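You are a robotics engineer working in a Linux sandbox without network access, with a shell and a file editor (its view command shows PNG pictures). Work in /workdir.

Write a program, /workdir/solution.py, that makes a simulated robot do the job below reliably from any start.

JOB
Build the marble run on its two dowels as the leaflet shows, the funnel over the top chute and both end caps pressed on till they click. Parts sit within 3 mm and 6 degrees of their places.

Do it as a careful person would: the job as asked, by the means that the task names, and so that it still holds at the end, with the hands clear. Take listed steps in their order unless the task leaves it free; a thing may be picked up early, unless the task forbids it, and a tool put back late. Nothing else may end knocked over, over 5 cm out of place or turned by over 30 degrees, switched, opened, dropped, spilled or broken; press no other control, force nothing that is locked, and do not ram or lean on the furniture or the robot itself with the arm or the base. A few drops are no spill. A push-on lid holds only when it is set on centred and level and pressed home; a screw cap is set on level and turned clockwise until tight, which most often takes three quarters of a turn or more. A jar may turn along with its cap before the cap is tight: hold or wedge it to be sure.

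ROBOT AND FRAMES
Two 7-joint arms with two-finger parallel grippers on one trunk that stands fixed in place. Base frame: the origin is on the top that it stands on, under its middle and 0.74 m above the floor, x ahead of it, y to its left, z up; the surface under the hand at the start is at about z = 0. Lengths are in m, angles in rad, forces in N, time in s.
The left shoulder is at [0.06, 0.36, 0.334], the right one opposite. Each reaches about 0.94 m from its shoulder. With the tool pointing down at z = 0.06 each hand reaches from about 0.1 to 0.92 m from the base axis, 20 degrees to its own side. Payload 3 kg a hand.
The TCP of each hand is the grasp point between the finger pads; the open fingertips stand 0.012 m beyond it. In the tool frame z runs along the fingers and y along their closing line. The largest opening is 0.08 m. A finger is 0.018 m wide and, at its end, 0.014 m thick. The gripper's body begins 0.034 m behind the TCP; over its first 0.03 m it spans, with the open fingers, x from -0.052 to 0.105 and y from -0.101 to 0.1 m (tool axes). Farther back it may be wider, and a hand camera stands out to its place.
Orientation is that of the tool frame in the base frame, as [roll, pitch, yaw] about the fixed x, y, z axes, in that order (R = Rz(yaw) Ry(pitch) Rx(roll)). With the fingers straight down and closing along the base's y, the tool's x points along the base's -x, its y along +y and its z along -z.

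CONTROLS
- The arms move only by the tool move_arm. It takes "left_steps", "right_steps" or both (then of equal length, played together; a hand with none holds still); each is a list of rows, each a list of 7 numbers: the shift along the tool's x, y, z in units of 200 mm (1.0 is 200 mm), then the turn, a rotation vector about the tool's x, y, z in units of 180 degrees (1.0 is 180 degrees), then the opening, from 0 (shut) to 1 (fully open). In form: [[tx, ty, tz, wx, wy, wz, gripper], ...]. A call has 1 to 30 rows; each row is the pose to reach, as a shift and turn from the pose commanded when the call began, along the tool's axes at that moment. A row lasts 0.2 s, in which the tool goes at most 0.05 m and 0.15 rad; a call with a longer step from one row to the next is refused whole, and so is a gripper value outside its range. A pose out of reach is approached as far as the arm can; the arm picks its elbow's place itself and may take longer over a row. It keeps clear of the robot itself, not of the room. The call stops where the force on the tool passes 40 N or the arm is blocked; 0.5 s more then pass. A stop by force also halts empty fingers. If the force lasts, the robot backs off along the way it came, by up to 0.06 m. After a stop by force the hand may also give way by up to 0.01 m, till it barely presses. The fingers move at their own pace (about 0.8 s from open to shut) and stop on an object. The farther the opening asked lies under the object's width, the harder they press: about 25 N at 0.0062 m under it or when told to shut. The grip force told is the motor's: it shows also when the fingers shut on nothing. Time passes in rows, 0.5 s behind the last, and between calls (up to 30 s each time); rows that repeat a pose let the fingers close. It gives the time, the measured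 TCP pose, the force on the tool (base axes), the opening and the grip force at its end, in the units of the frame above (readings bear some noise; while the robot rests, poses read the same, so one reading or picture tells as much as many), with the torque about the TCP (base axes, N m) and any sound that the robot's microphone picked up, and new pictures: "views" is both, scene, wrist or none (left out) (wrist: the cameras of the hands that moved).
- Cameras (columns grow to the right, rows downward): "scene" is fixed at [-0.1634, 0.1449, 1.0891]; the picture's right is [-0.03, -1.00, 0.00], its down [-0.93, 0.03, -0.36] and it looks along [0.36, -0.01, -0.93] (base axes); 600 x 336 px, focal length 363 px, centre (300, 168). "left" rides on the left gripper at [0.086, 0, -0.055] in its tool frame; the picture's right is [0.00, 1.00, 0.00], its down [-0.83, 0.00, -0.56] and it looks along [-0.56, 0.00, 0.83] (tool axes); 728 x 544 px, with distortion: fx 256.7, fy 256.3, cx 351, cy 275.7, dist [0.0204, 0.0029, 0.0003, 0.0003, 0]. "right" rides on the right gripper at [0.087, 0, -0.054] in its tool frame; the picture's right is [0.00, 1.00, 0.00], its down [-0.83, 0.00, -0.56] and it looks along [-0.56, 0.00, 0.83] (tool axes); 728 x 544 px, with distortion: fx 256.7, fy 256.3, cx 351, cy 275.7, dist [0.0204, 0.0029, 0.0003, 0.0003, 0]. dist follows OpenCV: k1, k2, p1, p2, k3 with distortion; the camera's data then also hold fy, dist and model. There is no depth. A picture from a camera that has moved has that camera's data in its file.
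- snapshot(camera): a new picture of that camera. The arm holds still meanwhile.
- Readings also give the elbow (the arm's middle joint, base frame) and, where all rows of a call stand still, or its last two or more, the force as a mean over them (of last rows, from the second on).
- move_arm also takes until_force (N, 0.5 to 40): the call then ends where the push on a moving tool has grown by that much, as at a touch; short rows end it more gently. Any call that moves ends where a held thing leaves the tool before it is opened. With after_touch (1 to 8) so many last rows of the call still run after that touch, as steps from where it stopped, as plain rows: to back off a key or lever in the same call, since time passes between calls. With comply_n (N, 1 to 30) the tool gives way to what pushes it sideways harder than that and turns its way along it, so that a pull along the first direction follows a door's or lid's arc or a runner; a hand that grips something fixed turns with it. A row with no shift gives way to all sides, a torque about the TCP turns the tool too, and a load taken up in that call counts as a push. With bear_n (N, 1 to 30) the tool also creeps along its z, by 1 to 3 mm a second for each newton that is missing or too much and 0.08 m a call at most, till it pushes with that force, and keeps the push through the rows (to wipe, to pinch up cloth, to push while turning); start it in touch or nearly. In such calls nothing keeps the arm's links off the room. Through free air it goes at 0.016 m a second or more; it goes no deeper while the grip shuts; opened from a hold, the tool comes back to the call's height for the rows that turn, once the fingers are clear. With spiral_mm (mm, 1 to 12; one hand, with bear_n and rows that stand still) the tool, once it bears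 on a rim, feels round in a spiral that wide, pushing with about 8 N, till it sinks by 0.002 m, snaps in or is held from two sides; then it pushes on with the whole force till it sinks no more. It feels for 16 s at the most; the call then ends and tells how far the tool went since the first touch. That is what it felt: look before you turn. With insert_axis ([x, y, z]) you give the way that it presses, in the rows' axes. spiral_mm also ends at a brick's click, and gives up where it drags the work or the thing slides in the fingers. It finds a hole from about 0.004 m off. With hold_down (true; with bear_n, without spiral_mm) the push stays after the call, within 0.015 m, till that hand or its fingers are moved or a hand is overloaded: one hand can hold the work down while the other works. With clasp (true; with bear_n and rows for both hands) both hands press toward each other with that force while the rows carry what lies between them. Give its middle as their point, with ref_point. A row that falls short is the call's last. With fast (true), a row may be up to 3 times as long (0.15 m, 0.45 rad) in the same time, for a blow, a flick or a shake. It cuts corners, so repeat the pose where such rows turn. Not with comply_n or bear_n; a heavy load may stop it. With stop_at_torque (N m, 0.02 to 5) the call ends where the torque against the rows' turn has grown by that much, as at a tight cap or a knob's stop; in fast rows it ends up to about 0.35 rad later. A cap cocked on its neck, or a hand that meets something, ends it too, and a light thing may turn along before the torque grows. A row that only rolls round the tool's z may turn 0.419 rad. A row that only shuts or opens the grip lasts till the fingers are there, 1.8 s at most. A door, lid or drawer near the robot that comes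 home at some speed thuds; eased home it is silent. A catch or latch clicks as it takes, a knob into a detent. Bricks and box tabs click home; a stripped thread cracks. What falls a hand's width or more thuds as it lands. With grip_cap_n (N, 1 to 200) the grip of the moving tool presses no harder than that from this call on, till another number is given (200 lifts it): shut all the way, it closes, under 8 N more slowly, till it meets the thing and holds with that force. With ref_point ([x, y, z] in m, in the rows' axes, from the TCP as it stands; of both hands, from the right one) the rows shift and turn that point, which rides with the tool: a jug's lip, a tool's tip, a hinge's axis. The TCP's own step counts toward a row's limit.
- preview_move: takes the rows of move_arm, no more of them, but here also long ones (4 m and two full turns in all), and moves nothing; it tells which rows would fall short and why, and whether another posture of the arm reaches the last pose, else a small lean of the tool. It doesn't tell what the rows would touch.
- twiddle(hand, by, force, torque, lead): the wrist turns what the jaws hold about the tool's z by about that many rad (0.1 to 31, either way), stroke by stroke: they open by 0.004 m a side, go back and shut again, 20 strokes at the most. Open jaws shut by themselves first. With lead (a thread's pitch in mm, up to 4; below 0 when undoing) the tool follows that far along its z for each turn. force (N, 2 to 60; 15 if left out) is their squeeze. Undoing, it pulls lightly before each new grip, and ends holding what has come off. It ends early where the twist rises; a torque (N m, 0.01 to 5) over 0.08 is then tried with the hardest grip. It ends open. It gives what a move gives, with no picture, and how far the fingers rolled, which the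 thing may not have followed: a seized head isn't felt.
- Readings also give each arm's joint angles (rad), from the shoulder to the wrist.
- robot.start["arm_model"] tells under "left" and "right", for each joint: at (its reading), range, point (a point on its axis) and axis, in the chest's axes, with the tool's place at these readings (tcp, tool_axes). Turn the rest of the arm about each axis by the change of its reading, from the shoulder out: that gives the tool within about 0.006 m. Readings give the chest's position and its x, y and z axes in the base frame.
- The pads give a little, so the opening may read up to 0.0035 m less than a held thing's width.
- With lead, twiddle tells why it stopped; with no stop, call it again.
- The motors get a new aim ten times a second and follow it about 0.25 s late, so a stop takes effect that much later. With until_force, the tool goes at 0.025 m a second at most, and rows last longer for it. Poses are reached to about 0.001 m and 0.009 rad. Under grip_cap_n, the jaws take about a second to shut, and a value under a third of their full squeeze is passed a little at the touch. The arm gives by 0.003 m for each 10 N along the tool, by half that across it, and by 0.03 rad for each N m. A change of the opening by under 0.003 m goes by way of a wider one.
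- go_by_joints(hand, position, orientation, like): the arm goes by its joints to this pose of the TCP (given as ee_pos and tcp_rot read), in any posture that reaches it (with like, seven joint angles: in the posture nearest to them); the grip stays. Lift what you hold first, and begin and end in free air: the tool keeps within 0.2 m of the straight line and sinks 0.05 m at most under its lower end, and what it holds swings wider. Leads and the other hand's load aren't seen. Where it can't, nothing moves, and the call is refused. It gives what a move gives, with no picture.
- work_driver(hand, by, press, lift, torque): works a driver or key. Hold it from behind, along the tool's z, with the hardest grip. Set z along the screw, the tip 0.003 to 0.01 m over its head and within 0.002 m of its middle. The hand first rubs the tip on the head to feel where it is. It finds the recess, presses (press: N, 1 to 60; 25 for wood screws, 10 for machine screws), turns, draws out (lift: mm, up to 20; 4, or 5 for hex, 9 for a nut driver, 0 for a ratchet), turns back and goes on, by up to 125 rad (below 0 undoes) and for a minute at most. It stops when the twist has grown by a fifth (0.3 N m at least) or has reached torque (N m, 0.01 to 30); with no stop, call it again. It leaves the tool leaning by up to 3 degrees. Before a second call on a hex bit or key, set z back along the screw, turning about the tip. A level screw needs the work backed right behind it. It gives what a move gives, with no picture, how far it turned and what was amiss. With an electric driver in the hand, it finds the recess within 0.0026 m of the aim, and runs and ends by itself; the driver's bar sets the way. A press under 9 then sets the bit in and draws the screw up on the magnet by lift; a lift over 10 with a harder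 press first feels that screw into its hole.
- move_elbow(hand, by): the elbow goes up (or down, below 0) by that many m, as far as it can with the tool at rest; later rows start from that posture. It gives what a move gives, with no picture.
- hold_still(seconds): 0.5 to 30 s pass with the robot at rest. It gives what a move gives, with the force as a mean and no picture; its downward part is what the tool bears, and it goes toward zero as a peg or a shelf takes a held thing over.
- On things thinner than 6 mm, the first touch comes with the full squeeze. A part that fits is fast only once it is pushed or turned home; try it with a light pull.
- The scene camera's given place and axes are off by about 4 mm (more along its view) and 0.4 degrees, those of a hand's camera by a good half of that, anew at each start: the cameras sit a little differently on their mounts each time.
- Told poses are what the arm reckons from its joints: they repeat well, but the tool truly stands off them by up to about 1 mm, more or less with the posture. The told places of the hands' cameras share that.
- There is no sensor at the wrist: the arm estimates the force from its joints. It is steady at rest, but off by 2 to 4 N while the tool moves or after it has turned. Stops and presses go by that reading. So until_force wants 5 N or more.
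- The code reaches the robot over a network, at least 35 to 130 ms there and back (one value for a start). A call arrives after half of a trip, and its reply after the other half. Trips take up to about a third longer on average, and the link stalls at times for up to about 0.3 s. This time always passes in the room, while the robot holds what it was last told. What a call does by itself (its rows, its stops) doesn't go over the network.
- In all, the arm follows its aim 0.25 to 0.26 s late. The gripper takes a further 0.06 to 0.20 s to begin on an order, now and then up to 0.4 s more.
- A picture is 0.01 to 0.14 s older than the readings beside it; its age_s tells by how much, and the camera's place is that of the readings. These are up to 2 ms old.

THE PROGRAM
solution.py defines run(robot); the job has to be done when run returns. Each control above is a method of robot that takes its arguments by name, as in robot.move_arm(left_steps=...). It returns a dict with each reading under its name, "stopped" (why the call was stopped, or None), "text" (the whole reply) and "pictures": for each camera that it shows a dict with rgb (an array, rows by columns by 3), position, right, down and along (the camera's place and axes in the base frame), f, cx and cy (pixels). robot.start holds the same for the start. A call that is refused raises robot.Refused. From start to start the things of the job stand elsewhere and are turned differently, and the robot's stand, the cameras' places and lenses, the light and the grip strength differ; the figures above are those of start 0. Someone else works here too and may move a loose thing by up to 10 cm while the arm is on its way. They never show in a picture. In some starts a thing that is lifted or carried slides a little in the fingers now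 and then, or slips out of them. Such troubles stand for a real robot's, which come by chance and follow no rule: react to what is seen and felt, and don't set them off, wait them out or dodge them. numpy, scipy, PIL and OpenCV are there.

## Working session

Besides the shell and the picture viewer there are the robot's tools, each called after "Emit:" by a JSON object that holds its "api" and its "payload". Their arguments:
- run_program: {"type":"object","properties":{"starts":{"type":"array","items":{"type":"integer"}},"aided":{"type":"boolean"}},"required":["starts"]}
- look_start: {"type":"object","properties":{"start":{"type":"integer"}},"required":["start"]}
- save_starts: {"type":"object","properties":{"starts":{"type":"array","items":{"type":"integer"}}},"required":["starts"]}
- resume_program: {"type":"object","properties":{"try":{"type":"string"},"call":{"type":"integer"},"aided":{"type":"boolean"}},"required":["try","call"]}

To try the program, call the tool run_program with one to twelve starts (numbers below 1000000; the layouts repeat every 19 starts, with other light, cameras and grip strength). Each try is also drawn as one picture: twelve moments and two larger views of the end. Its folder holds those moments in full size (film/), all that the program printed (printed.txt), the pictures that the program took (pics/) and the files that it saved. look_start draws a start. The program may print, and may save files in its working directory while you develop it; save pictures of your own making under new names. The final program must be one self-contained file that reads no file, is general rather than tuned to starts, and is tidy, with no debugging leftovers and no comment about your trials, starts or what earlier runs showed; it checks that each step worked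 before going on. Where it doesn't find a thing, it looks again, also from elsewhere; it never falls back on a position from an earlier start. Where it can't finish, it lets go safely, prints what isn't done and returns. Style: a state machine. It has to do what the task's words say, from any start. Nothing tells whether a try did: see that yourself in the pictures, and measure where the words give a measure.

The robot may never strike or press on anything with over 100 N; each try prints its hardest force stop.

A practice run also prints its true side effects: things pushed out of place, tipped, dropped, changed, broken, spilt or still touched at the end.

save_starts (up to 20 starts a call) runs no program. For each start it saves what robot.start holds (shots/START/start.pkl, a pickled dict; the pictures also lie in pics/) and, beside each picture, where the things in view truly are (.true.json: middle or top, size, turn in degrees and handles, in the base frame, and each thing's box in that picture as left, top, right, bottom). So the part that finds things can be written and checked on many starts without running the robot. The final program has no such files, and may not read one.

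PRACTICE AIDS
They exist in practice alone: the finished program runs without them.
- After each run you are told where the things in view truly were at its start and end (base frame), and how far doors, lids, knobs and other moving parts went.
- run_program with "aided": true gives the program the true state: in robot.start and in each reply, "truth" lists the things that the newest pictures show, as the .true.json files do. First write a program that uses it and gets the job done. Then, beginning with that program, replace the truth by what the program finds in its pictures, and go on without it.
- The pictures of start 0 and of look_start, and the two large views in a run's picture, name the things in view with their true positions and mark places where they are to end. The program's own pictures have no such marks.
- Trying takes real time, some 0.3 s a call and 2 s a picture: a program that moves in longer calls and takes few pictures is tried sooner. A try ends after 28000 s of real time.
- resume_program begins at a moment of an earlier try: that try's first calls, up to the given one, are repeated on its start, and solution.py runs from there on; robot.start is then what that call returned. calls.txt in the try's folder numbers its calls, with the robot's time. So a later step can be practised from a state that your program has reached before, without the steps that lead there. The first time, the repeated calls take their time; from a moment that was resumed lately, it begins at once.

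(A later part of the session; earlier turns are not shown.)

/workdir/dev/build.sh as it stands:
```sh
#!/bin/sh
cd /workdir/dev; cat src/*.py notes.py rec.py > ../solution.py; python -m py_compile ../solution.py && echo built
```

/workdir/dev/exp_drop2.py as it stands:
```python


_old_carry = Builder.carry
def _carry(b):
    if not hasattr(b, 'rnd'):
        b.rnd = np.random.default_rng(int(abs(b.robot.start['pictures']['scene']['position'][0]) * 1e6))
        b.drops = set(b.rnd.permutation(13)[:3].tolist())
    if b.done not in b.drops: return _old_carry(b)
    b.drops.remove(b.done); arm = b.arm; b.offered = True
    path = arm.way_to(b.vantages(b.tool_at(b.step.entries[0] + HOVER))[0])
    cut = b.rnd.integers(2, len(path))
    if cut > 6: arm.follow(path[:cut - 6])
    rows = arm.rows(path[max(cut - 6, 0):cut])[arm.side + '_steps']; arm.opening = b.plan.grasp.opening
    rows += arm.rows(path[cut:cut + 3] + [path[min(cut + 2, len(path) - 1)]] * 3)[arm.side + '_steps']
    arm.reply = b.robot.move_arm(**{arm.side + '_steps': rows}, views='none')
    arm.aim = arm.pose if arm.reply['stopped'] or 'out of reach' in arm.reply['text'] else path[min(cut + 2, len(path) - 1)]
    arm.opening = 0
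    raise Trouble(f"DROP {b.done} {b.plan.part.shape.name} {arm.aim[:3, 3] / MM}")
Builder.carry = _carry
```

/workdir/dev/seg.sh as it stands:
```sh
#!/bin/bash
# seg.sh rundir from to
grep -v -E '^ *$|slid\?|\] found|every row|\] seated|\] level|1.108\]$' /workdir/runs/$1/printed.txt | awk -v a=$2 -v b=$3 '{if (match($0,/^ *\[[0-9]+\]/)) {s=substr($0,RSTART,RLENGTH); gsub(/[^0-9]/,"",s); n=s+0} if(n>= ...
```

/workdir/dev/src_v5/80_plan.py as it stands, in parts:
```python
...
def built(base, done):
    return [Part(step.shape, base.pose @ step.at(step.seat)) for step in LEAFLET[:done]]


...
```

View /tmp/a.png

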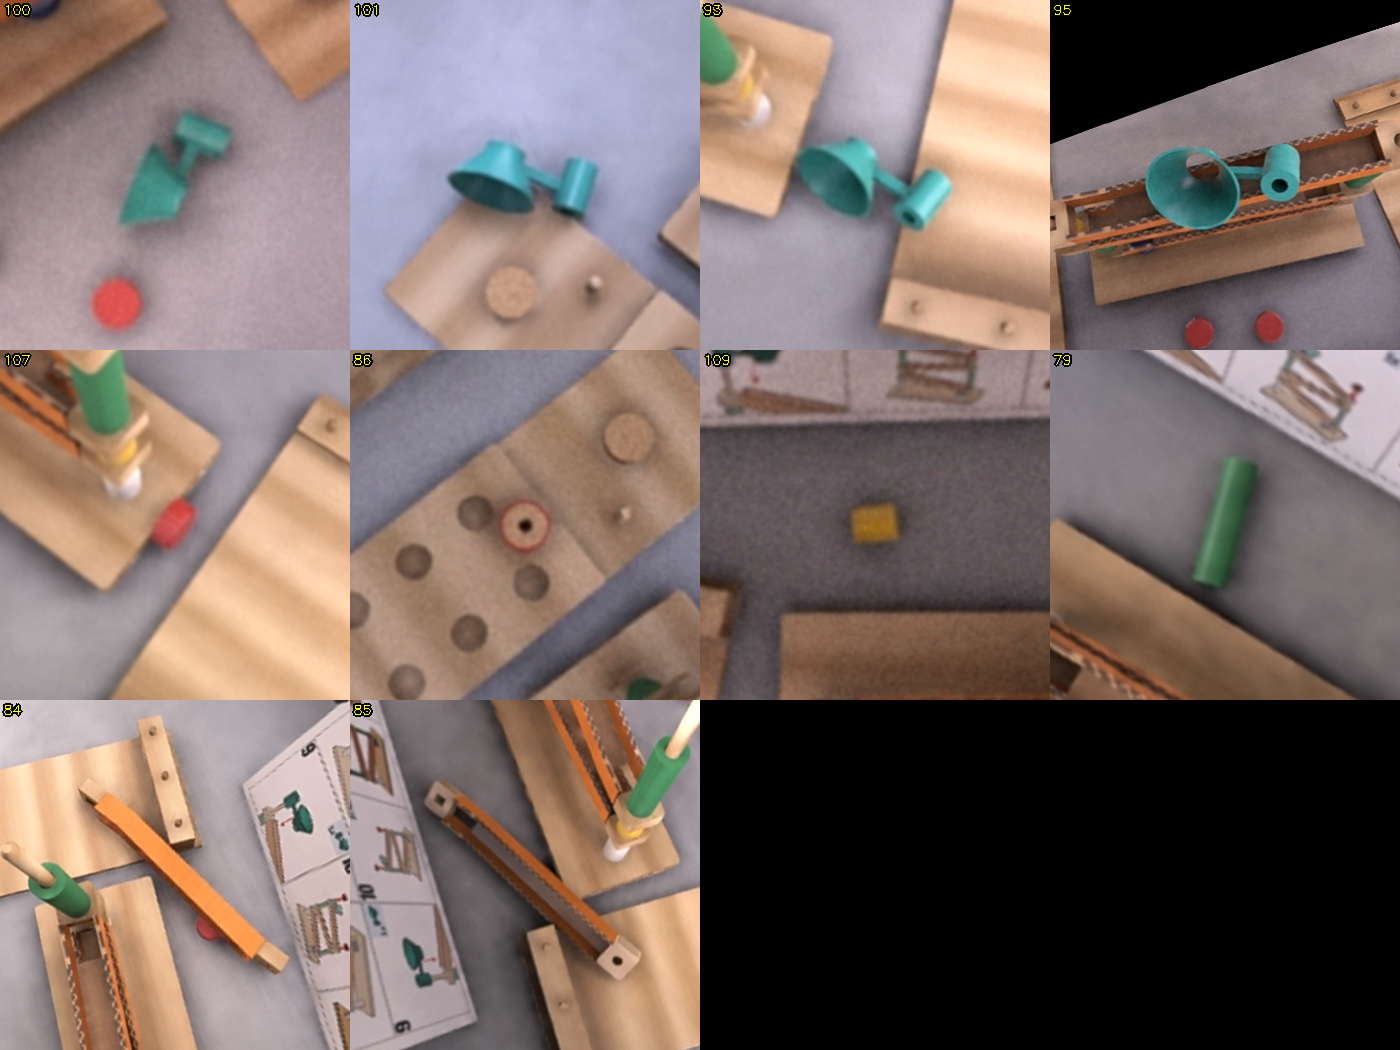

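```bash
cd /workdir/dev
W=170 ./seg.sh 024_start87 120 520 | grep -E "STEP|Trouble|verify|set down|heard|stopped|entry|down" | cut -c1-170; grep -E "found (base|chute)" ../runs/024_start87/printed.txt | cut -c1-120 | sed -n 9,22p
```

```text
[162] STEP 0 DETOUR left cup cost 47.3 w30 pick [482 391  18] yaw 160 pitch -0 grasp [-2  0 18] yaw 0 pitch -0 to [125 188  23] yaw 74 pitch -38
Trouble: the fingers missed the cup
[202] STEP 0  left cup cost 10.2 w30 pick [451 328  20] yaw 190 pitch -29 grasp [-2  0 20] yaw 0 pitch -29 to [367 265  34] yaw 233 pitch -29
  [221] move_arm stopped in row 7 (left hand): TOUCH
[222] entry 0.98 [0.1 0.1 1. ] [-0.6 -0.3  3.4]
[223] down 0.08 [0.1 0.1 0.1] [0.6 1.1 0.2]
[225] verify cup [365.2 263.1  23.9] [  0.   -0.  -89.9] sc 0.69 <err [0.2 0.1 0.9] y8 t0>
[225] STEP 1  left medium spacer cost 0.8 w20 pick [474 149  34] yaw 170 pitch -7 grasp [ 0  0 34] yaw 0 pitch -7 to [365 455 258] yaw 210 pitch -7
[241] entry 0.40 [0.2 0.4 0.4] [ 0.5 -1.   0.1]
[242] down 0.80 [-0.3 -0.1  0.8] [-1.8  1.3  0.9]
  [243] move_arm heard: thud
[244] verify medium spacer [365.2 455.3  42. ] [  0.   -0.  -89.9] sc 0.68 <err [ 0.2  0.3 -0. ] y-129 t0>
[244] STEP 2  right short spacer cost 3.7 w20 pick [255 295  16] yaw 190 pitch -21 grasp [ 0  0 17] yaw 0 pitch -21 to [366 235 187] yaw 180 pitch -21
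[264] entry -0.08 [ 0.2 -0.4 -0.1] [-0.7 -1.2 -0.3]
[265] down -0.68 [ 0.6 -0.3 -0.7] [ 0.4 -1.4 -0.6]
  [266] move_arm heard: thud
[267] verify short spacer [365.5 234.6  30.4] [ -0.   -0.  -89.9] sc 0.64 <err [ 0.5 -0.4  0.4] y22 t0>
[267] STEP 3  left chute cost 8.1 w28 pick [293 660  42] yaw 344 pitch -20 grasp [103   0   5] yaw 180 pitch -20 to [365 352  71] yaw 90 pitch -20
  [282] move_arm heard: thud
Trouble: DROP 3 chute [397.1 415.6 340. ]
[309] STEP 3  left chute cost 13.7 w4 pick [284 626  45] yaw 344 pitch -20 grasp [103 -12   9] yaw 180 pitch -20 to [353 352  75] yaw 90 pitch -20
[330] entry 0.57 [-0.1 -0.2  0.6] [-0.2 -1.3  1.7]
[334] entry 0.42 [ 0.4 -0.   0.4] [-0.2 -1.   0.3]
[337] down 0.31 [0.6 0.1 0.3] [-0.1  0.1 -0.2]
[339] verify chute [366.1 345.4  63.7] [  0.1  -0.1 -89.9] sc 0.54 <err [ 0.1  0.4 -0.3] y-90 t0>
[339] STEP 4  left short spacer cost 3.2 w20 pick [462 271  16] yaw 180 pitch -21 grasp [ 0  0 16] yaw 0 pitch -21 to [365 456 240] yaw 210 pitch -21
[356] entry 0.58 [ 0.5 -0.3  0.6] [2.4 0.8 1.2]
[357] down 0.18 [ 0.1 -0.3  0.2] [-2.7 -0.1 -1.6]
  [358] move_arm heard: thud
[359] verify short spacer [365.4 454.7  92. ] [ -0.    0.  -89.9] sc 0.57 <err [ 0.4 -0.3 -0. ] y142 t0>
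[359] STEP 5  right long spacer cost 0.2 w20 pick [221 190  58] yaw 280 pitch -0 grasp [ 0  0 58] yaw 0 pitch 0 to [366 235 228] yaw 270 pitch 0
  [375] move_arm heard: thud
Trouble: DROP 5 long spacer [325.  189.3 340. ]
[402] STEP 5  right long spacer cost 0.2 w20 pick [257 192  58] yaw 250 pitch -0 grasp [ 0  0 58] yaw 0 pitch 0 to [366 235 228] yaw 240 pitch 0
[422] entry -0.53 [-0.1  0.  -0.5] [ 0.6 -2.1  0. ]
[423] down 0.07 [-0.1  0.1  0.1] [ 1.4 -0.6 -2. ]
  [424] move_arm heard: thud
[425] verify long spacer [364.8 234.7  92.2] [  0.1  -0.  -90. ] sc 0.78 <err [-0.2 -0.3  0.2] y-61 t0>
[425] STEP 6  left chute cost 4.4 w28 pick [238 580  39] yaw 165 pitch -20 grasp [117   0   3] yaw 0 pitch -20 to [365 352 131] yaw 90 pitch -20
[445] entry 0.34 [0.  0.1 0.3] [-1.1  0.   0.4]
[449] entry 0.14 [-0.1  0.2  0.1] [-0.5 -0.9 -0.4]
[451] down -0.10 [-0.2  0.1 -0.1] [-1.  -0.5 -0.7]
[453] verify chute [365.5 345.8 125.2] [-0.  -0.1 90.1] sc 0.61 <err [ 0.5  0.8 -0.8] y90 t0>
[453] STEP 7  right long spacer cost 2.9 w20 pick [196 291  57] yaw 320 pitch 37 grasp [ 0  0 58] yaw 0 pitch 37 to [365 456 282] yaw 270 pitch 37
[476] entry 0.14 [ 0.1 -0.4  0.1] [ 0.8 -0.3  0. ]
[477] down -0.16 [ 0.2 -0.3 -0.2] [-0.4 -0.8 -0.4]
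  [478] move_arm heard: thud
[479] verify long spacer [364.9 454.3 153.3] [  0.   -0.  -89.7] sc 0.85 <err [-0.1 -0.7 -0.7] y-142 t0>
[479] STEP 8  left short spacer cost 23.9 w20 pick [246 409  22] yaw 280 pitch -52 grasp [ 0  0 22] yaw 0 pitch -52 to [366 234 192] yaw 210 pitch -52
[500] entry 0.29 [-0.3 -0.7  0.3] [-0.6 -0.2 -1.1]
[501] down 0.09 [-0.3 -0.3  0.1] [-0.3 -0.7 -0.1]
[503] verify short spacer [365.  234.8 154.4] [  0.   0. -90.] sc 0.70 <err [ 0.  -0.2  0.4] y147 t0>
[503] STEP 9  left chute cost 24.2 w28 pick [473 467  34] yaw 208 pitch -13 grasp [175   0  -5] yaw 180 pitch -20 to [365 280 185] yaw 90 pitch -20
  [515] move_arm heard: thud, thud, thud, thud
[118] found base [365.6 345.3 123.2] [  0.    0.  -89.9] sc 0.67
[118] found chute [244.8 578.1  34.5] [  0.5   0.2 164.9] sc 0.62 <err [0.8 0.1 0.5] y165 t0>
[118] found chute [286.7 661.8  34.4] [  1.4   0.4 164.3] sc 0.61 <err [ 0.7 -0.2  0.4] y164 t0>
[118] found chute [273.9 615.8  34.6] [  0.4   0.2 164.5] sc 0.59 <err [ 0.9 -0.2  0.6] y164 t0>
[162] found base [365.6 345.3 122.6] [  0.    0.  -89.9] sc 0.65
[162] found chute [244.8 578.5  34. ] [ -0.    0.2 164.9] sc 0.62 <err [0.8 0.5 0. ] y165 t0>
[162] found chute [274.  615.9  34.2] [  0.5   0.2 164.5] sc 0.61 <err [ 1.  -0.1  0.2] y164 t0>
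[162] found chute [286.8 662.   34.4] [  0.6   0.1 164.4] sc 0.57 <err [0.8 0.  0.4] y164 t0>
[202] found base [365.6 345.4 122.7] [  0.    0.  -89.9] sc 0.65
[202] found chute [244.8 578.5  34.2] [  0.    0.2 164.9] sc 0.63 <err [0.8 0.5 0.2] y165 t0>
[202] found chute [273.9 616.1  34.4] [  0.6   0.2 164.5] sc 0.61 <err [0.9 0.1 0.4] y164 t0>
[202] found chute [286.7 662.2  34.5] [  0.7   0.3 164.4] sc 0.60 <err [0.7 0.2 0.5] y164 t0>
[309] found base [365.5 345.4 123. ] [  0.    0.  -89.9] sc 0.64
[309] found chute [244.9 578.4  34.3] [  0.1   0.2 164.9] sc 0.61 <err [0.9 0.4 0.3] y165 t0>
```

View /workdir/runs/024_start87/film.png

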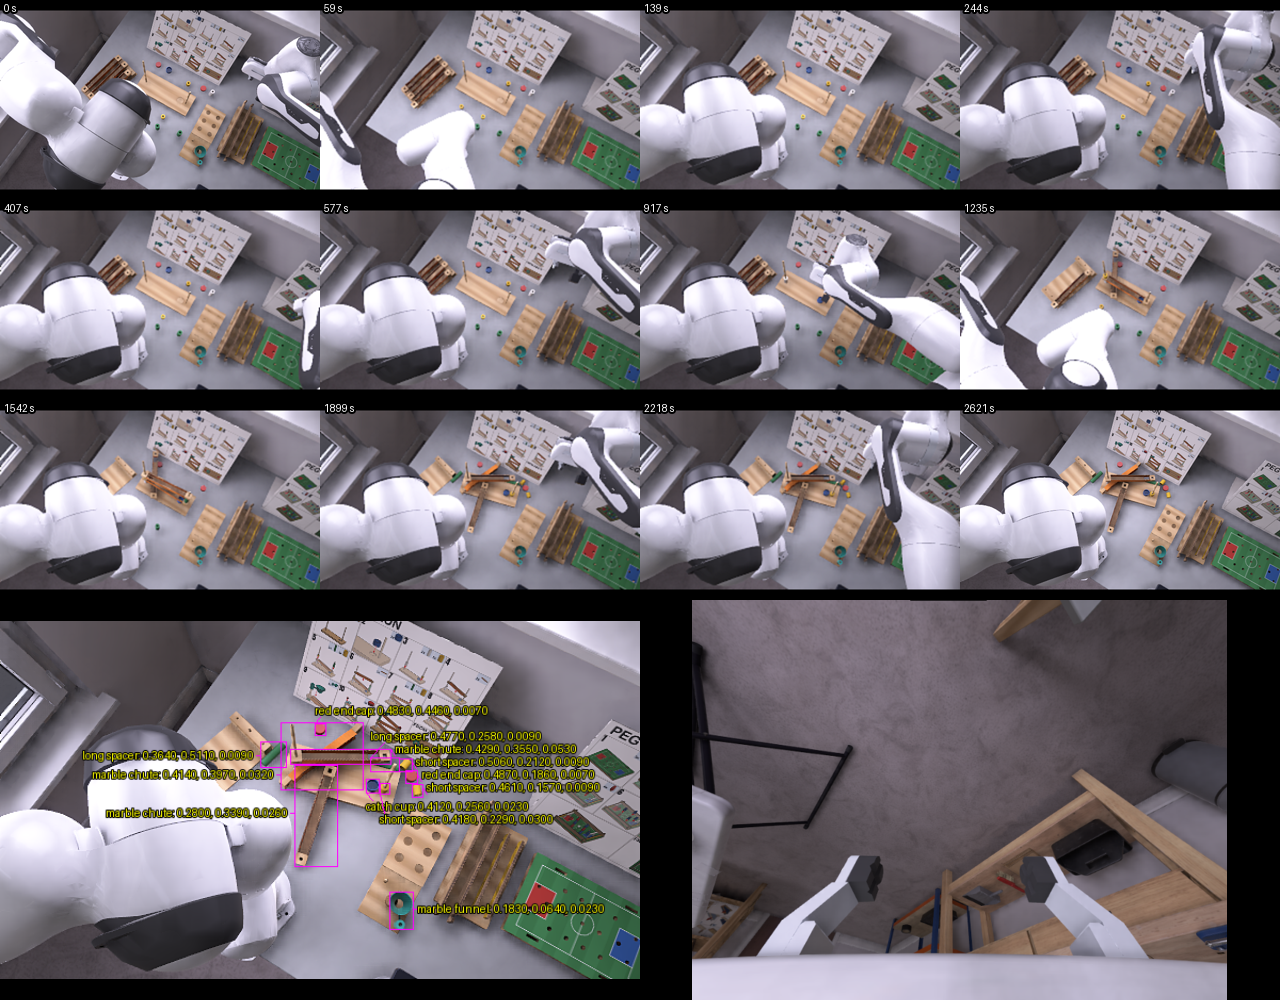

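```bash
cd /workdir/dev && ./build.sh; wc -l src/*.py; ls
```

```text
built
   87 src/10_base.py
  280 src/20_arm.py
  174 src/30_shapes.py
  208 src/40_views.py
   71 src/50_calibrate.py
  296 src/60_find.py
  126 src/70_room.py
  236 src/80_plan.py
  461 src/90_machine.py
 1939 total
all_layouts.txt
ba.py
build.sh
cache
dv.py
errs.py
exp.sh
exp_align.py
exp_cap.py
exp_drop.py
exp_drop2.py
exp_room.py
exp_survey.py
fix005.npy
g0.py
g1.py
g2.py
g3.py
g4.py
g5.py
layouts.pkl
lg.py
mini.py
mk_cal.py
mk_inhand.py
mounts.pkl
notes.py
pr.sh
rec.py
replay.py
seg.sh
src
src_v1
src_v2
src_v3
src_v4
src_v5
st.py
t1.py
t10.py
t11.py
t12.py
t13.py
t14.py
t15.py
t16.py
t17.py
t18.py
t19.py
t2.py
t20.py
t21.py
t22.py
t23.py
t24.py
t25.py
t26.py
t27.py
t28.py
t29.py
t3.py
t30.py
t31.py
t32.py
t33.py
t34.py
t35.py
t36.py
t4.py
t5.py
t6.py
t7.py
t8.py
t9.py
tr.sh
two.sh
vw.py
x.py
```

```bash
cd /workdir/dev && cat src/10_base.py src/20_arm.py src/30_shapes.py
```

```text
import copy
import itertools
from collections import Counter
from contextlib import suppress
from dataclasses import dataclass, replace
from functools import cache, cached_property

import cv2
import numpy as np
from scipy import ndimage
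from scipy.optimize import least_squares
from scipy.spatial import cKDTree
from scipy.spatial.distance import cdist
from scipy.spatial.transform import Rotation

MM = 0.001
DEG = np.pi / 180
X, Y, Z = np.eye(3)


# ------------------------------------------------------------------ geometry

def turn(rotvec):
    return Rotation.from_rotvec(rotvec).as_matrix()


def rotvec(rotation):
    return Rotation.from_matrix(rotation).as_rotvec()


def norm(v):
    return np.sqrt(np.sum(np.square(v), axis=-1))


def unit(v):
    return v / (norm(v)[..., None] + 1e-12)


def wrap(angle):
    return (angle + np.pi) % (2 * np.pi) - np.pi


def pose(position=(0, 0, 0), rotation=np.eye(3)):
    """A 4 x 4 rigid transform."""
    T = np.eye(4)
    T[:3, :3], T[:3, 3] = rotation, position
    return T


def inverse(T):
    return np.linalg.inv(T)


def apply(T, points):
    return np.asarray(points) @ T[:3, :3].T + T[:3, 3]


def shifted(T, shift):
    return pose(T[:3, 3] + shift, T[:3, :3])


def nudged(T, twist):
    """A pose shifted and turned along its own axes."""
    return T @ pose(twist[:3], turn(twist[3:]))


def at_height(T, z):
    return shifted(T, (z - T[2, 3]) * Z)


def lowest(T, points):
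    """The height of the lowest of some points at a pose, or at each of a stack of poses."""
    return (T[..., 2, :3] @ points.T).min(-1) + T[..., 2, 3]


def raising(up):
    """The least turn that makes a direction point up."""
    return turn(np.arccos(unit(up)[2]) * unit(np.cross(up, Z) + 1e-6 * Y))


def tool_down(yaw, pitch=0.0):
    """Fingers down, camera on the side `yaw`; a pitch below 0 raises the camera."""
    return turn(yaw * Z) @ turn(np.pi * X) @ turn(-pitch * Y)


def heading(v):
    return np.arctan2(v[..., 1], v[..., 0])
# ------------------------------------------------------------------ the arms

FULL_OPENING = 0.08
TRAVEL_Z = 0.34          # TCP height at which hand and load clear everything on the table
AISLE = (0.36, 0.46)     # range of x in which a hand at that height may turn freely
SILL_ZONE = 0.505        # x beyond which it may meet the window sill
LINK_RADIUS = 0.056
TOUCH = 6                # N


def box_skin(low, high, step=6):
    """Points on the faces of a box given in mm."""
    ticks = [np.linspace(a, b, int(np.ceil((b - a) / step)) + 1) for a, b in zip(low, high)]
    points = np.stack(np.meshgrid(*ticks), -1).reshape(-1, 3)
    return points[((points == low) | (points == high)).any(1)] * MM


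def hand_skin():
    """Points on the palm, the wrist and the camera, in the tool frame."""
    palm = box_skin((-20, -103, -104), (20, 103, -34), 7)
    palm[:, 0] *= 1 + np.clip(-9.5 * (palm[:, 2] + 34 * MM), 0, 0.6 - 3.5 * np.abs(palm[:, 1]))
    wrist = np.array([(45 * np.cos(a), 45 * np.sin(a), z) for a in np.arange(36) * 10 * DEG
                      for z in (-104, -115, -130, -150, -175, -200, -230, -260, -290)]) * MM
    camera = box_skin((-13, -13, -13), (13, 13, 13)) @ turn(34 * DEG * Y) + np.array([92.5, 0, -65]) * MM
    stalk = box_skin((0, -5, -5), (65, 5, 5)) @ turn(21 * DEG * Y) + np.array([25, 0, -95]) * MM
    return np.vstack([palm, wrist, camera, stalk, box_skin((-54, -16, -81), (-30, 16, -44)),
                      box_skin((-33, -89, -136), (33, 89, -102), 12)])


HAND = hand_skin()
FINGER = box_skin((-9.5, 0, -34), (9.5, 14, 12), 4)
FINGER[:, 1] *= np.interp(FINGER[:, 2] / MM, (-34, -5), (1.9, 1))


@cache
def fingers(opening):
    return np.vstack([(FINGER + opening / 2 * Y) * [1, side, 1] for side in (1, -1)])


class Trouble(Exception):
    """A step did not go as expected."""


class Chain:
    """Kinematics and shape of one arm; the methods work on stacks of postures."""

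    def __init__(self, start, side):
        model = start["arm_model"][side]
        chest = pose(start["chest position"], np.transpose(start["chest axes"]))
        self.at = np.array(model["at"])
        self.low, self.high = np.transpose(model["range"])
        self.points = apply(chest, model["point"])
        self.axes = unit(np.array(model["axis"]) @ chest[:3, :3].T)
        self.tool = chest @ pose(model["tcp"], turn(rotvec(np.transpose(model["tool_axes"]))))
        self.shoulder = self.points[0]
        self.sense = np.sign(self.axes[0, 2])       # the two arms mirror each other

    def forward(self, q):
        """Tool poses, and each joint's point and axis."""
        R, t = np.tile(np.eye(3), (len(q), 1, 1)), np.zeros((len(q), 3))
        points, axes = [], []
        for i, (point, axis) in enumerate(zip(self.points, self.axes)):
            points.append(R @ point + t)
            axes.append(R @ axis)
            R = R @ turn((q[:, i] - self.at[i])[:, None] * axis)
            t = points[-1] - R @ point
        T = np.tile(np.eye(4), (len(q), 1, 1))
        T[:, :3, :3], T[:, :3, 3] = R, t
        return T @ self.tool, np.stack(points, 1), np.stack(axes, 1)

    def twist(self, T):
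        """About how far the last joint is turned at tool poses, taken within its range where that can be."""
        wrist = T[..., :3, 3] - 0.21 * T[..., :3, 2]
        to_elbow = unit((self.shoulder - wrist) * [1, 1, 0]) + 0.35 * Z
        middle = (self.low[6] + self.high[6]) / 2
        return wrap(-self.sense * heading(np.einsum("...ij,...i->...j", T[..., :3, :3], to_elbow)) - middle) + middle

    def solve(self, T, q=None):
        """Postures for tool poses with the elbow as upright as it can be, and which of the poses are in reach."""
        rounds = 18 if q is None else 10
        if q is None:
            out = T[:, :2, 3] - self.shoulder[:2]
            q = np.tile([0, 0, 0, 2.3, 0, 1.0, 0], (len(T), 1))
            q[:, 0], q[:, 1], q[:, 6] = self.sense * heading(out), 2 * (norm(out) - 0.45), self.twist(T)
        low, high = self.low + 0.03, self.high - 0.03
        low[3] = 0.7
        q = np.clip(q, low, high)
        for left in range(rounds, 0, -1):
            now, points, axes = self.forward(q)
            error = np.hstack([T[:, :3, 3] - now[:, :3, 3],
                               0.3 * rotvec(T[:, :3, :3] @ now[:, :3, :3].transpose(0, 2, 1))])
            J = np.concatenate([np.cross(axes, now[:, None, :3, 3] - points), 0.3 * axes], 2)
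            free = np.ones_like(q)
            for _ in range(2):
                wish = -0.5 * (left > 5) * q * free * [0, 0, 1, 0, 0, 0, 0]
                Jf = J * free[..., None]
                rest = error - np.einsum("nij,ni->nj", Jf, wish)
                gain = np.linalg.solve(Jf.transpose(0, 2, 1) @ Jf + 1e-4 * np.eye(6), rest[..., None])
                step = wish + (Jf @ gain)[..., 0]
                free = free * ~((q >= high) & (step > 0) | (q <= low) & (step < 0))
            q = np.clip(q + step / np.maximum(1, np.abs(step).max(1, keepdims=True) / 0.4), low, high)
        return q, norm(error) < 0.3 * MM

    def links(self, q):
        """Middles of the balls that wrap the links, from the shoulder to the wrist."""
        T, joints, axes = self.forward(q)
        shoulder, upper, elbow, wrist = (joints[:, i] for i in (1, 2, 3, 5))
        inward, back = self.sense * axes[:, 5], -self.sense * axes[:, 4]
        return np.stack([shoulder + s * axes[:, 1] for s in (-0.075, -0.035, 0, 0.035, 0.075)]
                        + [shoulder + s * (upper - shoulder) for s in (0.25, 0.5, 0.75)]
                        + [elbow + s * axes[:, 3] for s in (-0.06, 0, 0.06)]
                        + [wrist + b * back + s * inward for b, s in
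                           ((0.33, 0), (0.27, 0), (0.21, 0.01), (0.14, 0.04), (0.07, 0.06), (0, 0.075), (0, 0.04), (0, 0))]
                        + [(wrist + T[:, :3, 3] - b * T[:, :3, 2]) / 2 for b in (0.1, 0.21)], 1)


class Arm:
    """Moves one arm to poses in the base frame and takes its camera's pictures."""

    def __init__(self, robot, side):
        self.robot, self.side = robot, side
        self.chain = Chain(robot.start, side)
        self.reply = robot.start
        self.aim = self.pose
        self.opening = FULL_OPENING
        self.mount = np.eye(4)      # the camera's true pose in its told frame
        self.grey = None            # the colour in which the camera shows a neutral grey
        self.refused = []           # tool poses that it has failed to reach
        self.sounds = ""            # what has been heard while it moved

    @property
    def pose(self):
        rotation = Rotation.from_euler("xyz", self.reply[self.side + "_tcp_rot"])
        return pose(self.reply[self.side + "_ee_pos"], rotation.as_matrix())

    @property
    def joints(self):
        return np.array(self.reply[self.side + "_joint angles"])

    @property
    def width(self):
        return self.reply[self.side + "_gripper_width"]

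    @property
    def force(self):
        return np.array(self.reply[self.side + "_force"])

    @property
    def holding(self):
        return self.opening == 0 and self.width > 0.6 * MM and self.reply[self.side + "_gripper_force"] > 5

    @property
    def clicked(self):
        return self.sounds.rfind("snap") > self.sounds.rfind("pop")

    @property
    def parked(self):
        return self.bearing(self.aim) > 130 * DEG

    def bearing(self, T):
        """How far a pose lies round the outer side of the shoulder."""
        return -self.chain.sense * heading(T[:3, 3] - self.chain.shoulder)

    def rows(self, path):
        return {self.side + "_steps": [np.r_[T[:3, 3] / 0.2, rotvec(T[:3, :3]) / np.pi, self.opening / FULL_OPENING].tolist()
                                       for T in inverse(self.aim) @ np.array(path)]}

    def can_follow(self, path):
        return "every row is in reach" in self.robot.preview_move(**self.rows(path))["text"]

    def follow(self, path, views="none", **options):
        """Play poses as rows. Tells whether a touch that was asked for ended them early."""
        for first in range(0, len(path), 30):
            batch, more = path[first:first + 30], first + 30 < len(path)
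            self.reply = self.robot.move_arm(**self.rows(batch), views="none" if more else views, **options)
            self.sounds += self.reply.get("heard") or ""
            stopped, short = self.reply["stopped"], "out of reach" in self.reply["text"]
            if stopped and "as much as was asked" in stopped:
                line = unit(batch[-1][:3, 3] - self.aim[:3, 3])
                self.aim = shifted(self.aim, line * (line @ (self.pose - self.aim)[:3, 3]))
                return True
            self.aim = self.pose if stopped or short or "bear_n" in options else batch[-1]
            if stopped or short:
                if short or "left the tool" not in stopped:
                    self.refused.append(path[-1])
                raise Trouble(stopped or f"the {self.side} hand fell short of its pose")
        return False

    def line(self, goal, step=0.04, start=None):
        """Poses along the straight way to a goal."""
        start = self.aim if start is None else start
        shift, swing = goal[:3, 3] - start[:3, 3], rotvec(goal[:3, :3] @ start[:3, :3].T)
        count = int(max(norm(shift) / step, norm(swing) / 0.13)) + 1
        return [pose(start[:3, 3] + s * shift, turn(s * swing) @ start[:3, :3])
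                for s in np.arange(1, count + 1) / count]

    def sweep(self, stops):
        """Poses along straight legs on which the wrist stays within its range."""
        states = []
        for T in [self.aim, *stops]:
            place, twist = T[:3, 3], self.chain.twist(T)
            states.append(np.r_[place, twist, rotvec(self.upright(place, twist)[:3, :3].T @ T[:3, :3])])
        path = [self.aim]
        for a, b in zip(states, states[1:]):
            for *place, twist, x, y, z in np.linspace(a, b, int(max(norm((b - a)[:3]) / 0.04,
                                                                    norm((b - a)[3:]) / 0.13)) + 2)[1:]:
                step = self.upright(place, twist) @ pose(rotation=turn([x, y, z]))
                path += self.line(step, 0.045, path[-1]) if np.abs(step - path[-1]).max() > 1e-6 else []
        return path[1:]

    def upright(self, place, twist):
        twist = np.clip(twist, self.chain.low[6] + 0.1, self.chain.high[6] - 0.1)
        return pose(place, tool_down(heading(place - self.chain.shoulder) - self.chain.sense * twist + np.pi))

    def in_aisle(self, T):
        y = np.clip(T[1, 3], self.chain.shoulder[1] - 0.62, self.chain.shoulder[1] + 0.62)
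        return self.upright(np.array([np.clip(T[0, 3], *AISLE), y, TRAVEL_Z]), self.chain.twist(T))

    def way_to_park(self):
        """Stops that lead from in front of the shoulder round its outer side."""
        return [at_height(self.upright(self.chain.shoulder + turn(-self.chain.sense * bearing * DEG * Z) @ X * out, 0),
                          TRAVEL_Z) for bearing, out in ((0, 0.37), (35, 0.37), (70, 0.37), (105, 0.38), (140, 0.47))]

    def way_to_aisle(self):
        bearing = self.bearing(self.aim)
        return [at_height(self.aim, TRAVEL_Z)] + ([self.in_aisle(self.aim)] if bearing < 65 * DEG else
                                                  [T for T in self.way_to_park()[::-1] if self.bearing(T) < bearing])

    def way_to(self, goal):
        """Poses that lead up, along the aisle and down to a goal."""
        over = at_height(goal, max(TRAVEL_Z, goal[2, 3]))
        return self.sweep([*self.way_to_aisle(), self.in_aisle(goal), over]) + [over] + self.line(goal, 0.025, over)

    def move(self, goal, step=0.04, rest=0, **options):
        return self.follow(self.line(goal, step) + [goal] * rest, **options)

    def lower(self, goal, step):
        """Go gently down to a goal. Tells how far above it the tool has come to rest."""
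        for _ in range(2):      # a first touch may be the force reading's noise
            if not self.move(goal, step, rest=2, until_force=TOUCH):
                break
        return (self.pose - goal)[2, 3]

    def grip(self, opening):
        self.opening = min(opening, FULL_OPENING)
        self.follow([self.aim] * 3)

    def look(self, path=()):
        """Follow a path, let the arm settle and take a picture."""
        path = list(path) or [self.aim]
        self.follow(path + path[-1:] * 4, views="wrist")
        picture = self.reply["pictures"].get(self.side) \
            or self.robot.snapshot(camera=self.side)["pictures"][self.side]
        return View(picture, self)

    def straighten(self):
        """With the tool in free air, swing the elbow back upright if it has strayed."""
        joints = self.chain.solve(self.aim[None])[0][0]
        if np.abs(self.joints - joints).max() < 0.25 or self.aim[0, 3] > SILL_ZONE:
            return
        angles = Rotation.from_matrix(self.aim[:3, :3]).as_euler("xyz")
        try:
            self.reply = self.robot.go_by_joints(hand=self.side, position=self.aim[:3, 3].tolist(),
                                                 orientation=angles.tolist(), like=joints.tolist())
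        except self.robot.Refused:
            return
        if self.reply["stopped"]:
            self.aim = self.pose
            raise Trouble(self.reply["stopped"])

    def travel(self, *legs):
        """Sweep along legs of stops, keeping the elbow upright."""
        for stops in legs:
            self.follow(self.sweep(stops))
            self.straighten()

    def park(self):
        """Swing out behind the shoulder, clear of the other arm's work."""
        if not self.parked:
            self.travel(self.way_to_aisle() + self.way_to_park())


# ------------------------------------------------------------------ the kit's shapes

def segment(a, b, step):
    """Points along a straight edge, each followed by its direction."""
    a, b = np.asarray(a, float), np.asarray(b, float)
    count = int(norm(b - a) / step) + 1
    return np.hstack([a + (np.arange(count)[:, None] + 0.5) / count * (b - a), np.tile(unit(b - a), (count, 1))])


def circle(x, z, radius, step):
    angle = np.linspace(0, 2 * np.pi, max(12, int(2 * np.pi * radius / step)), endpoint=False)
    out = np.c_[np.cos(angle), np.sin(angle), 0 * angle]
    return np.hstack([[x, 0, z] + radius * out, np.cross(Z, out)])


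class Solid:
    """An outline in the xz plane (mm), drawn out over a span of y or else spun round the upright at x."""
    CELL = 0.15 * MM

    def __init__(self, outline, span=None, x=0):
        self.corners, self.x = np.array(outline) * MM, x * MM
        self.span = span and np.array(span) * MM
        self.origin = self.corners.min(0) - 3 * self.CELL
        cells = np.round((self.corners - self.origin) / self.CELL).astype(np.int32)
        filled = cv2.fillPoly(np.zeros(cells.max(0)[::-1] + 3, np.uint8), [cells], 1)
        self.mask = cv2.erode(filled, None).T > 0

    def contains(self, points):
        x, y, z = np.moveaxis(points, -1, 0)
        flat = (np.hypot(x - self.x, y) if self.span is None else x, z)
        inside = self.mask[tuple(np.clip((f - o) / self.CELL + 0.5, 0, n - 1).astype(int)
                                 for f, o, n in zip(flat, self.origin, self.mask.shape))]
        return inside if self.span is None else inside & (y > self.span[0] + 1e-4) & (y < self.span[1] - 1e-4)

    def sides(self):
        return zip(self.corners, np.roll(self.corners, -1, 0))

    def creases(self, step):
        if self.span is None:
            return [circle(self.x, z, r, step) for r, z in self.corners if r > 0]
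        near, far = self.span
        return [segment(*ends, step) for (u, v), (s, t) in self.sides()
                for ends in (([u, near, v], [s, near, t]), ([u, far, v], [s, far, t]), ([u, near, v], [u, far, v]))]

    def hatching(self, step):
        """Lines that cover the faces swept by the outline."""
        outline = np.vstack([segment([u, 0, v], [s, 0, t], step) for (u, v), (s, t) in self.sides()])[:, [0, 2]]
        return [circle(self.x, z, u, step) if self.span is None else segment(*([u, y, z] for y in self.span), step)
                for u, z in outline]

    def silhouette(self, eye, step):
        """Where the round faces turn away from an eye."""
        lines, out = [], eye - self.x * X
        for (r, z), (s, t) in self.sides() if self.span is None else ():
            cosine = (r + (s - r) / (t - z) * (eye[2] - z)) / norm(out[:2]) if t > z else 1
            if abs(cosine) < 0.95:
                for angle in heading(out) + np.arccos(cosine) * np.array([1, -1]):
                    side = np.array([np.cos(angle), np.sin(angle), 0])
                    lines.append(segment([self.x, 0, z] + r * side, [self.x, 0, t] + s * side, step))
        return lines


class Shape:
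    """A rigid part of the kit, made of solids and of marks: the rims of its holes.

    Its rests tell which of its directions can point up on the table, and from how many degrees off it tips there."""

    def __init__(self, name, colour, solids, marks=(), step=2 * MM, rests=((Z, 2), (X, 30))):
        self.name, self.colour, self.solids, self.rests = name, colour, solids, rests
        self.frames = [np.vstack(solid.creases(step)) for solid in solids]
        self.creases = np.vstack([*self.frames, *marks])
        self.low, self.high = self.creases[:, :3].min(0), self.creases[:, :3].max(0)
        self.middle = (self.low + self.high) / 2
        self.round = len(solids) == 1
        self.skin = np.vstack([line[:, :3] for solid in solids for line in solid.creases(MM) + solid.hatching(2 * MM)])
        self.tree = cKDTree(self.skin)
        spray = np.random.default_rng(0).uniform(self.low, self.high, (6000, 3))
        self.body = spray[self.contains(spray)][:300]

    def contains(self, points):
        return np.any([solid.contains(points) for solid in self.solids], 0)

    def hides(self, points, eye):
        """Which points the shape hides from an eye, both given in its own frame."""
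        way = unit(eye - points)
        near, far = np.sort([(corner - points) / (way + 1e-9) for corner in (self.low, self.high)], 0)
        near = np.maximum(near.max(1), 0)
        hidden = near < far.min(1)
        rays = points[hidden, None] + (near[hidden, None] + np.arange(1, 60) * MM)[..., None] * way[hidden, None]
        hidden[hidden] = self.contains(rays.astype(np.float32)).any(1)
        return hidden

    def edges(self, eye):
        edges = np.vstack([self.creases] + [line for s in self.solids for line in s.silhouette(eye, 2 * MM)])
        broadside = norm(np.cross(edges[:, 3:], unit(eye - edges[:, :3])))
        edges = edges[1.4 * broadside > np.arange(len(edges)) * 0.618 % 1]      # fewer where they are foreshortened
        return edges[~self.hides(edges[:, :3], eye)]


def rectangle(u0, u1, z0, z1):
    return [(u0, z0), (u1, z0), (u1, z1), (u0, z1)]


def tube(length):
    return Solid(rectangle(4.3, 10, 0, length))


def dowel(x, tip):
    return Solid([(0, 18), (4, 18), (4, tip - 3), (2, tip), (0, tip)], x=x)


def dowel_top(length):
    """Wraps what stands out of a chute of the tall dowel."""
    return Shape("dowel", "wood", [Solid(rectangle(0, 5, 246 - length, 246))])


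def slot_rim(z):
    corners = np.array([(214.5, -4.5, z), (225.5, -4.5, z), (225.5, 4.5, z), (214.5, 4.5, z)]) * MM
    return [segment(a, b, MM) for a, b in zip(corners, np.roll(corners, 1, 0))]


# Each part's origin lies at the foot of the hole that goes over a dowel; x points to its other end.
SPAN = 220 * MM
BASE = Shape("base", "wood", [Solid(rectangle(-30, 250, 0, 18), (-55, 55)), dowel(0, 246), dowel(220, 192)],
             [circle(192 * MM, 18 * MM, 15.75 * MM, 2 * MM)], 5 * MM)
WALL = [(13, 0), (180, -23.6), (207, -23.6), (207, -3.6), (180, -3.6), (13, 20)]
CHUTE = Shape("chute", "wood", [Solid(rectangle(-13, 13, 0, 14), (-14, 14)),
                                Solid(rectangle(207, 233, -24, -10), (-14, 14)),
                                Solid(WALL, (-14, -10.4)), Solid(WALL, (10.4, 14)),
                                Solid([(13, 0), (180, -23.6), (180, -20.2), (13, 3.5)], (-10.4, 10.4))],
              [circle(0, 14 * MM, 4.5 * MM, MM), *slot_rim(-10)], 4 * MM,
              rests=((Z + 0.116 * X, 44), (Y, 27), (-Y, 27), (-Z - 0.116 * X, 0)))
FUNNEL = Shape("funnel", "teal", [tube(30), Solid(rectangle(9, 34, 13, 19), (-2, 2)),
                                  Solid([(10.5, 11), (12, 11), (12, 18), (26, 38), (24.5, 38), (10.5, 18)], x=46)],
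               rests=((Z - 0.25 * X, 26), (0.37 * X + Y, 24), (0.37 * X - Y, 24), (0.27 * X - Z, 0)))
CUP = Shape("cup", "blue", [Solid([(0, 0), (14.6, 0), (15, 18), (13.3, 18), (13.3, 1.6), (0, 1.6)])],
            rests=((Z, 40), (X, 15), (-Z, 0)))
CAP = Shape("end cap", "red", [Solid([(0, 0), (13.9, 0), (13.7, 12.8), (0, 12.8)])], [circle(0, 0, 4 * MM, MM)], rests=CUP.rests)
SHORT = Shape("short spacer", "yellow", [tube(24)])
MEDIUM = Shape("medium spacer", "white", [tube(48)])
LONG = Shape("long spacer", "green", [tube(72)])
SPACERS = (SHORT, MEDIUM, LONG)


@dataclass(eq=False)
class Part:
    shape: Shape
    pose: np.ndarray
    score: float = 0.0          # how well the pictures bear it out, 0 to 1
    hinge: np.ndarray = None    # the frame, within its own, in which it is nudged

    def __post_init__(self):
        self.hinge = pose(self.shape.middle) if self.hinge is None else self.hinge

    @property
    def middle(self):
        return apply(self.pose, self.shape.middle)

    @property
    def skin(self):
        return apply(self.pose, self.shape.skin)

    @property
    def hulls(self):
        return [apply(self.pose, frame[:, :3]) for frame in self.shape.frames]

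    @property
    def flipped(self):
        return self.nudged(np.r_[0, 0, 0, np.pi * Y])

    def nudged(self, twist, score=0.0):
        return Part(self.shape, nudged(self.pose @ self.hinge, twist) @ inverse(self.hinge), score, self.hinge)
```

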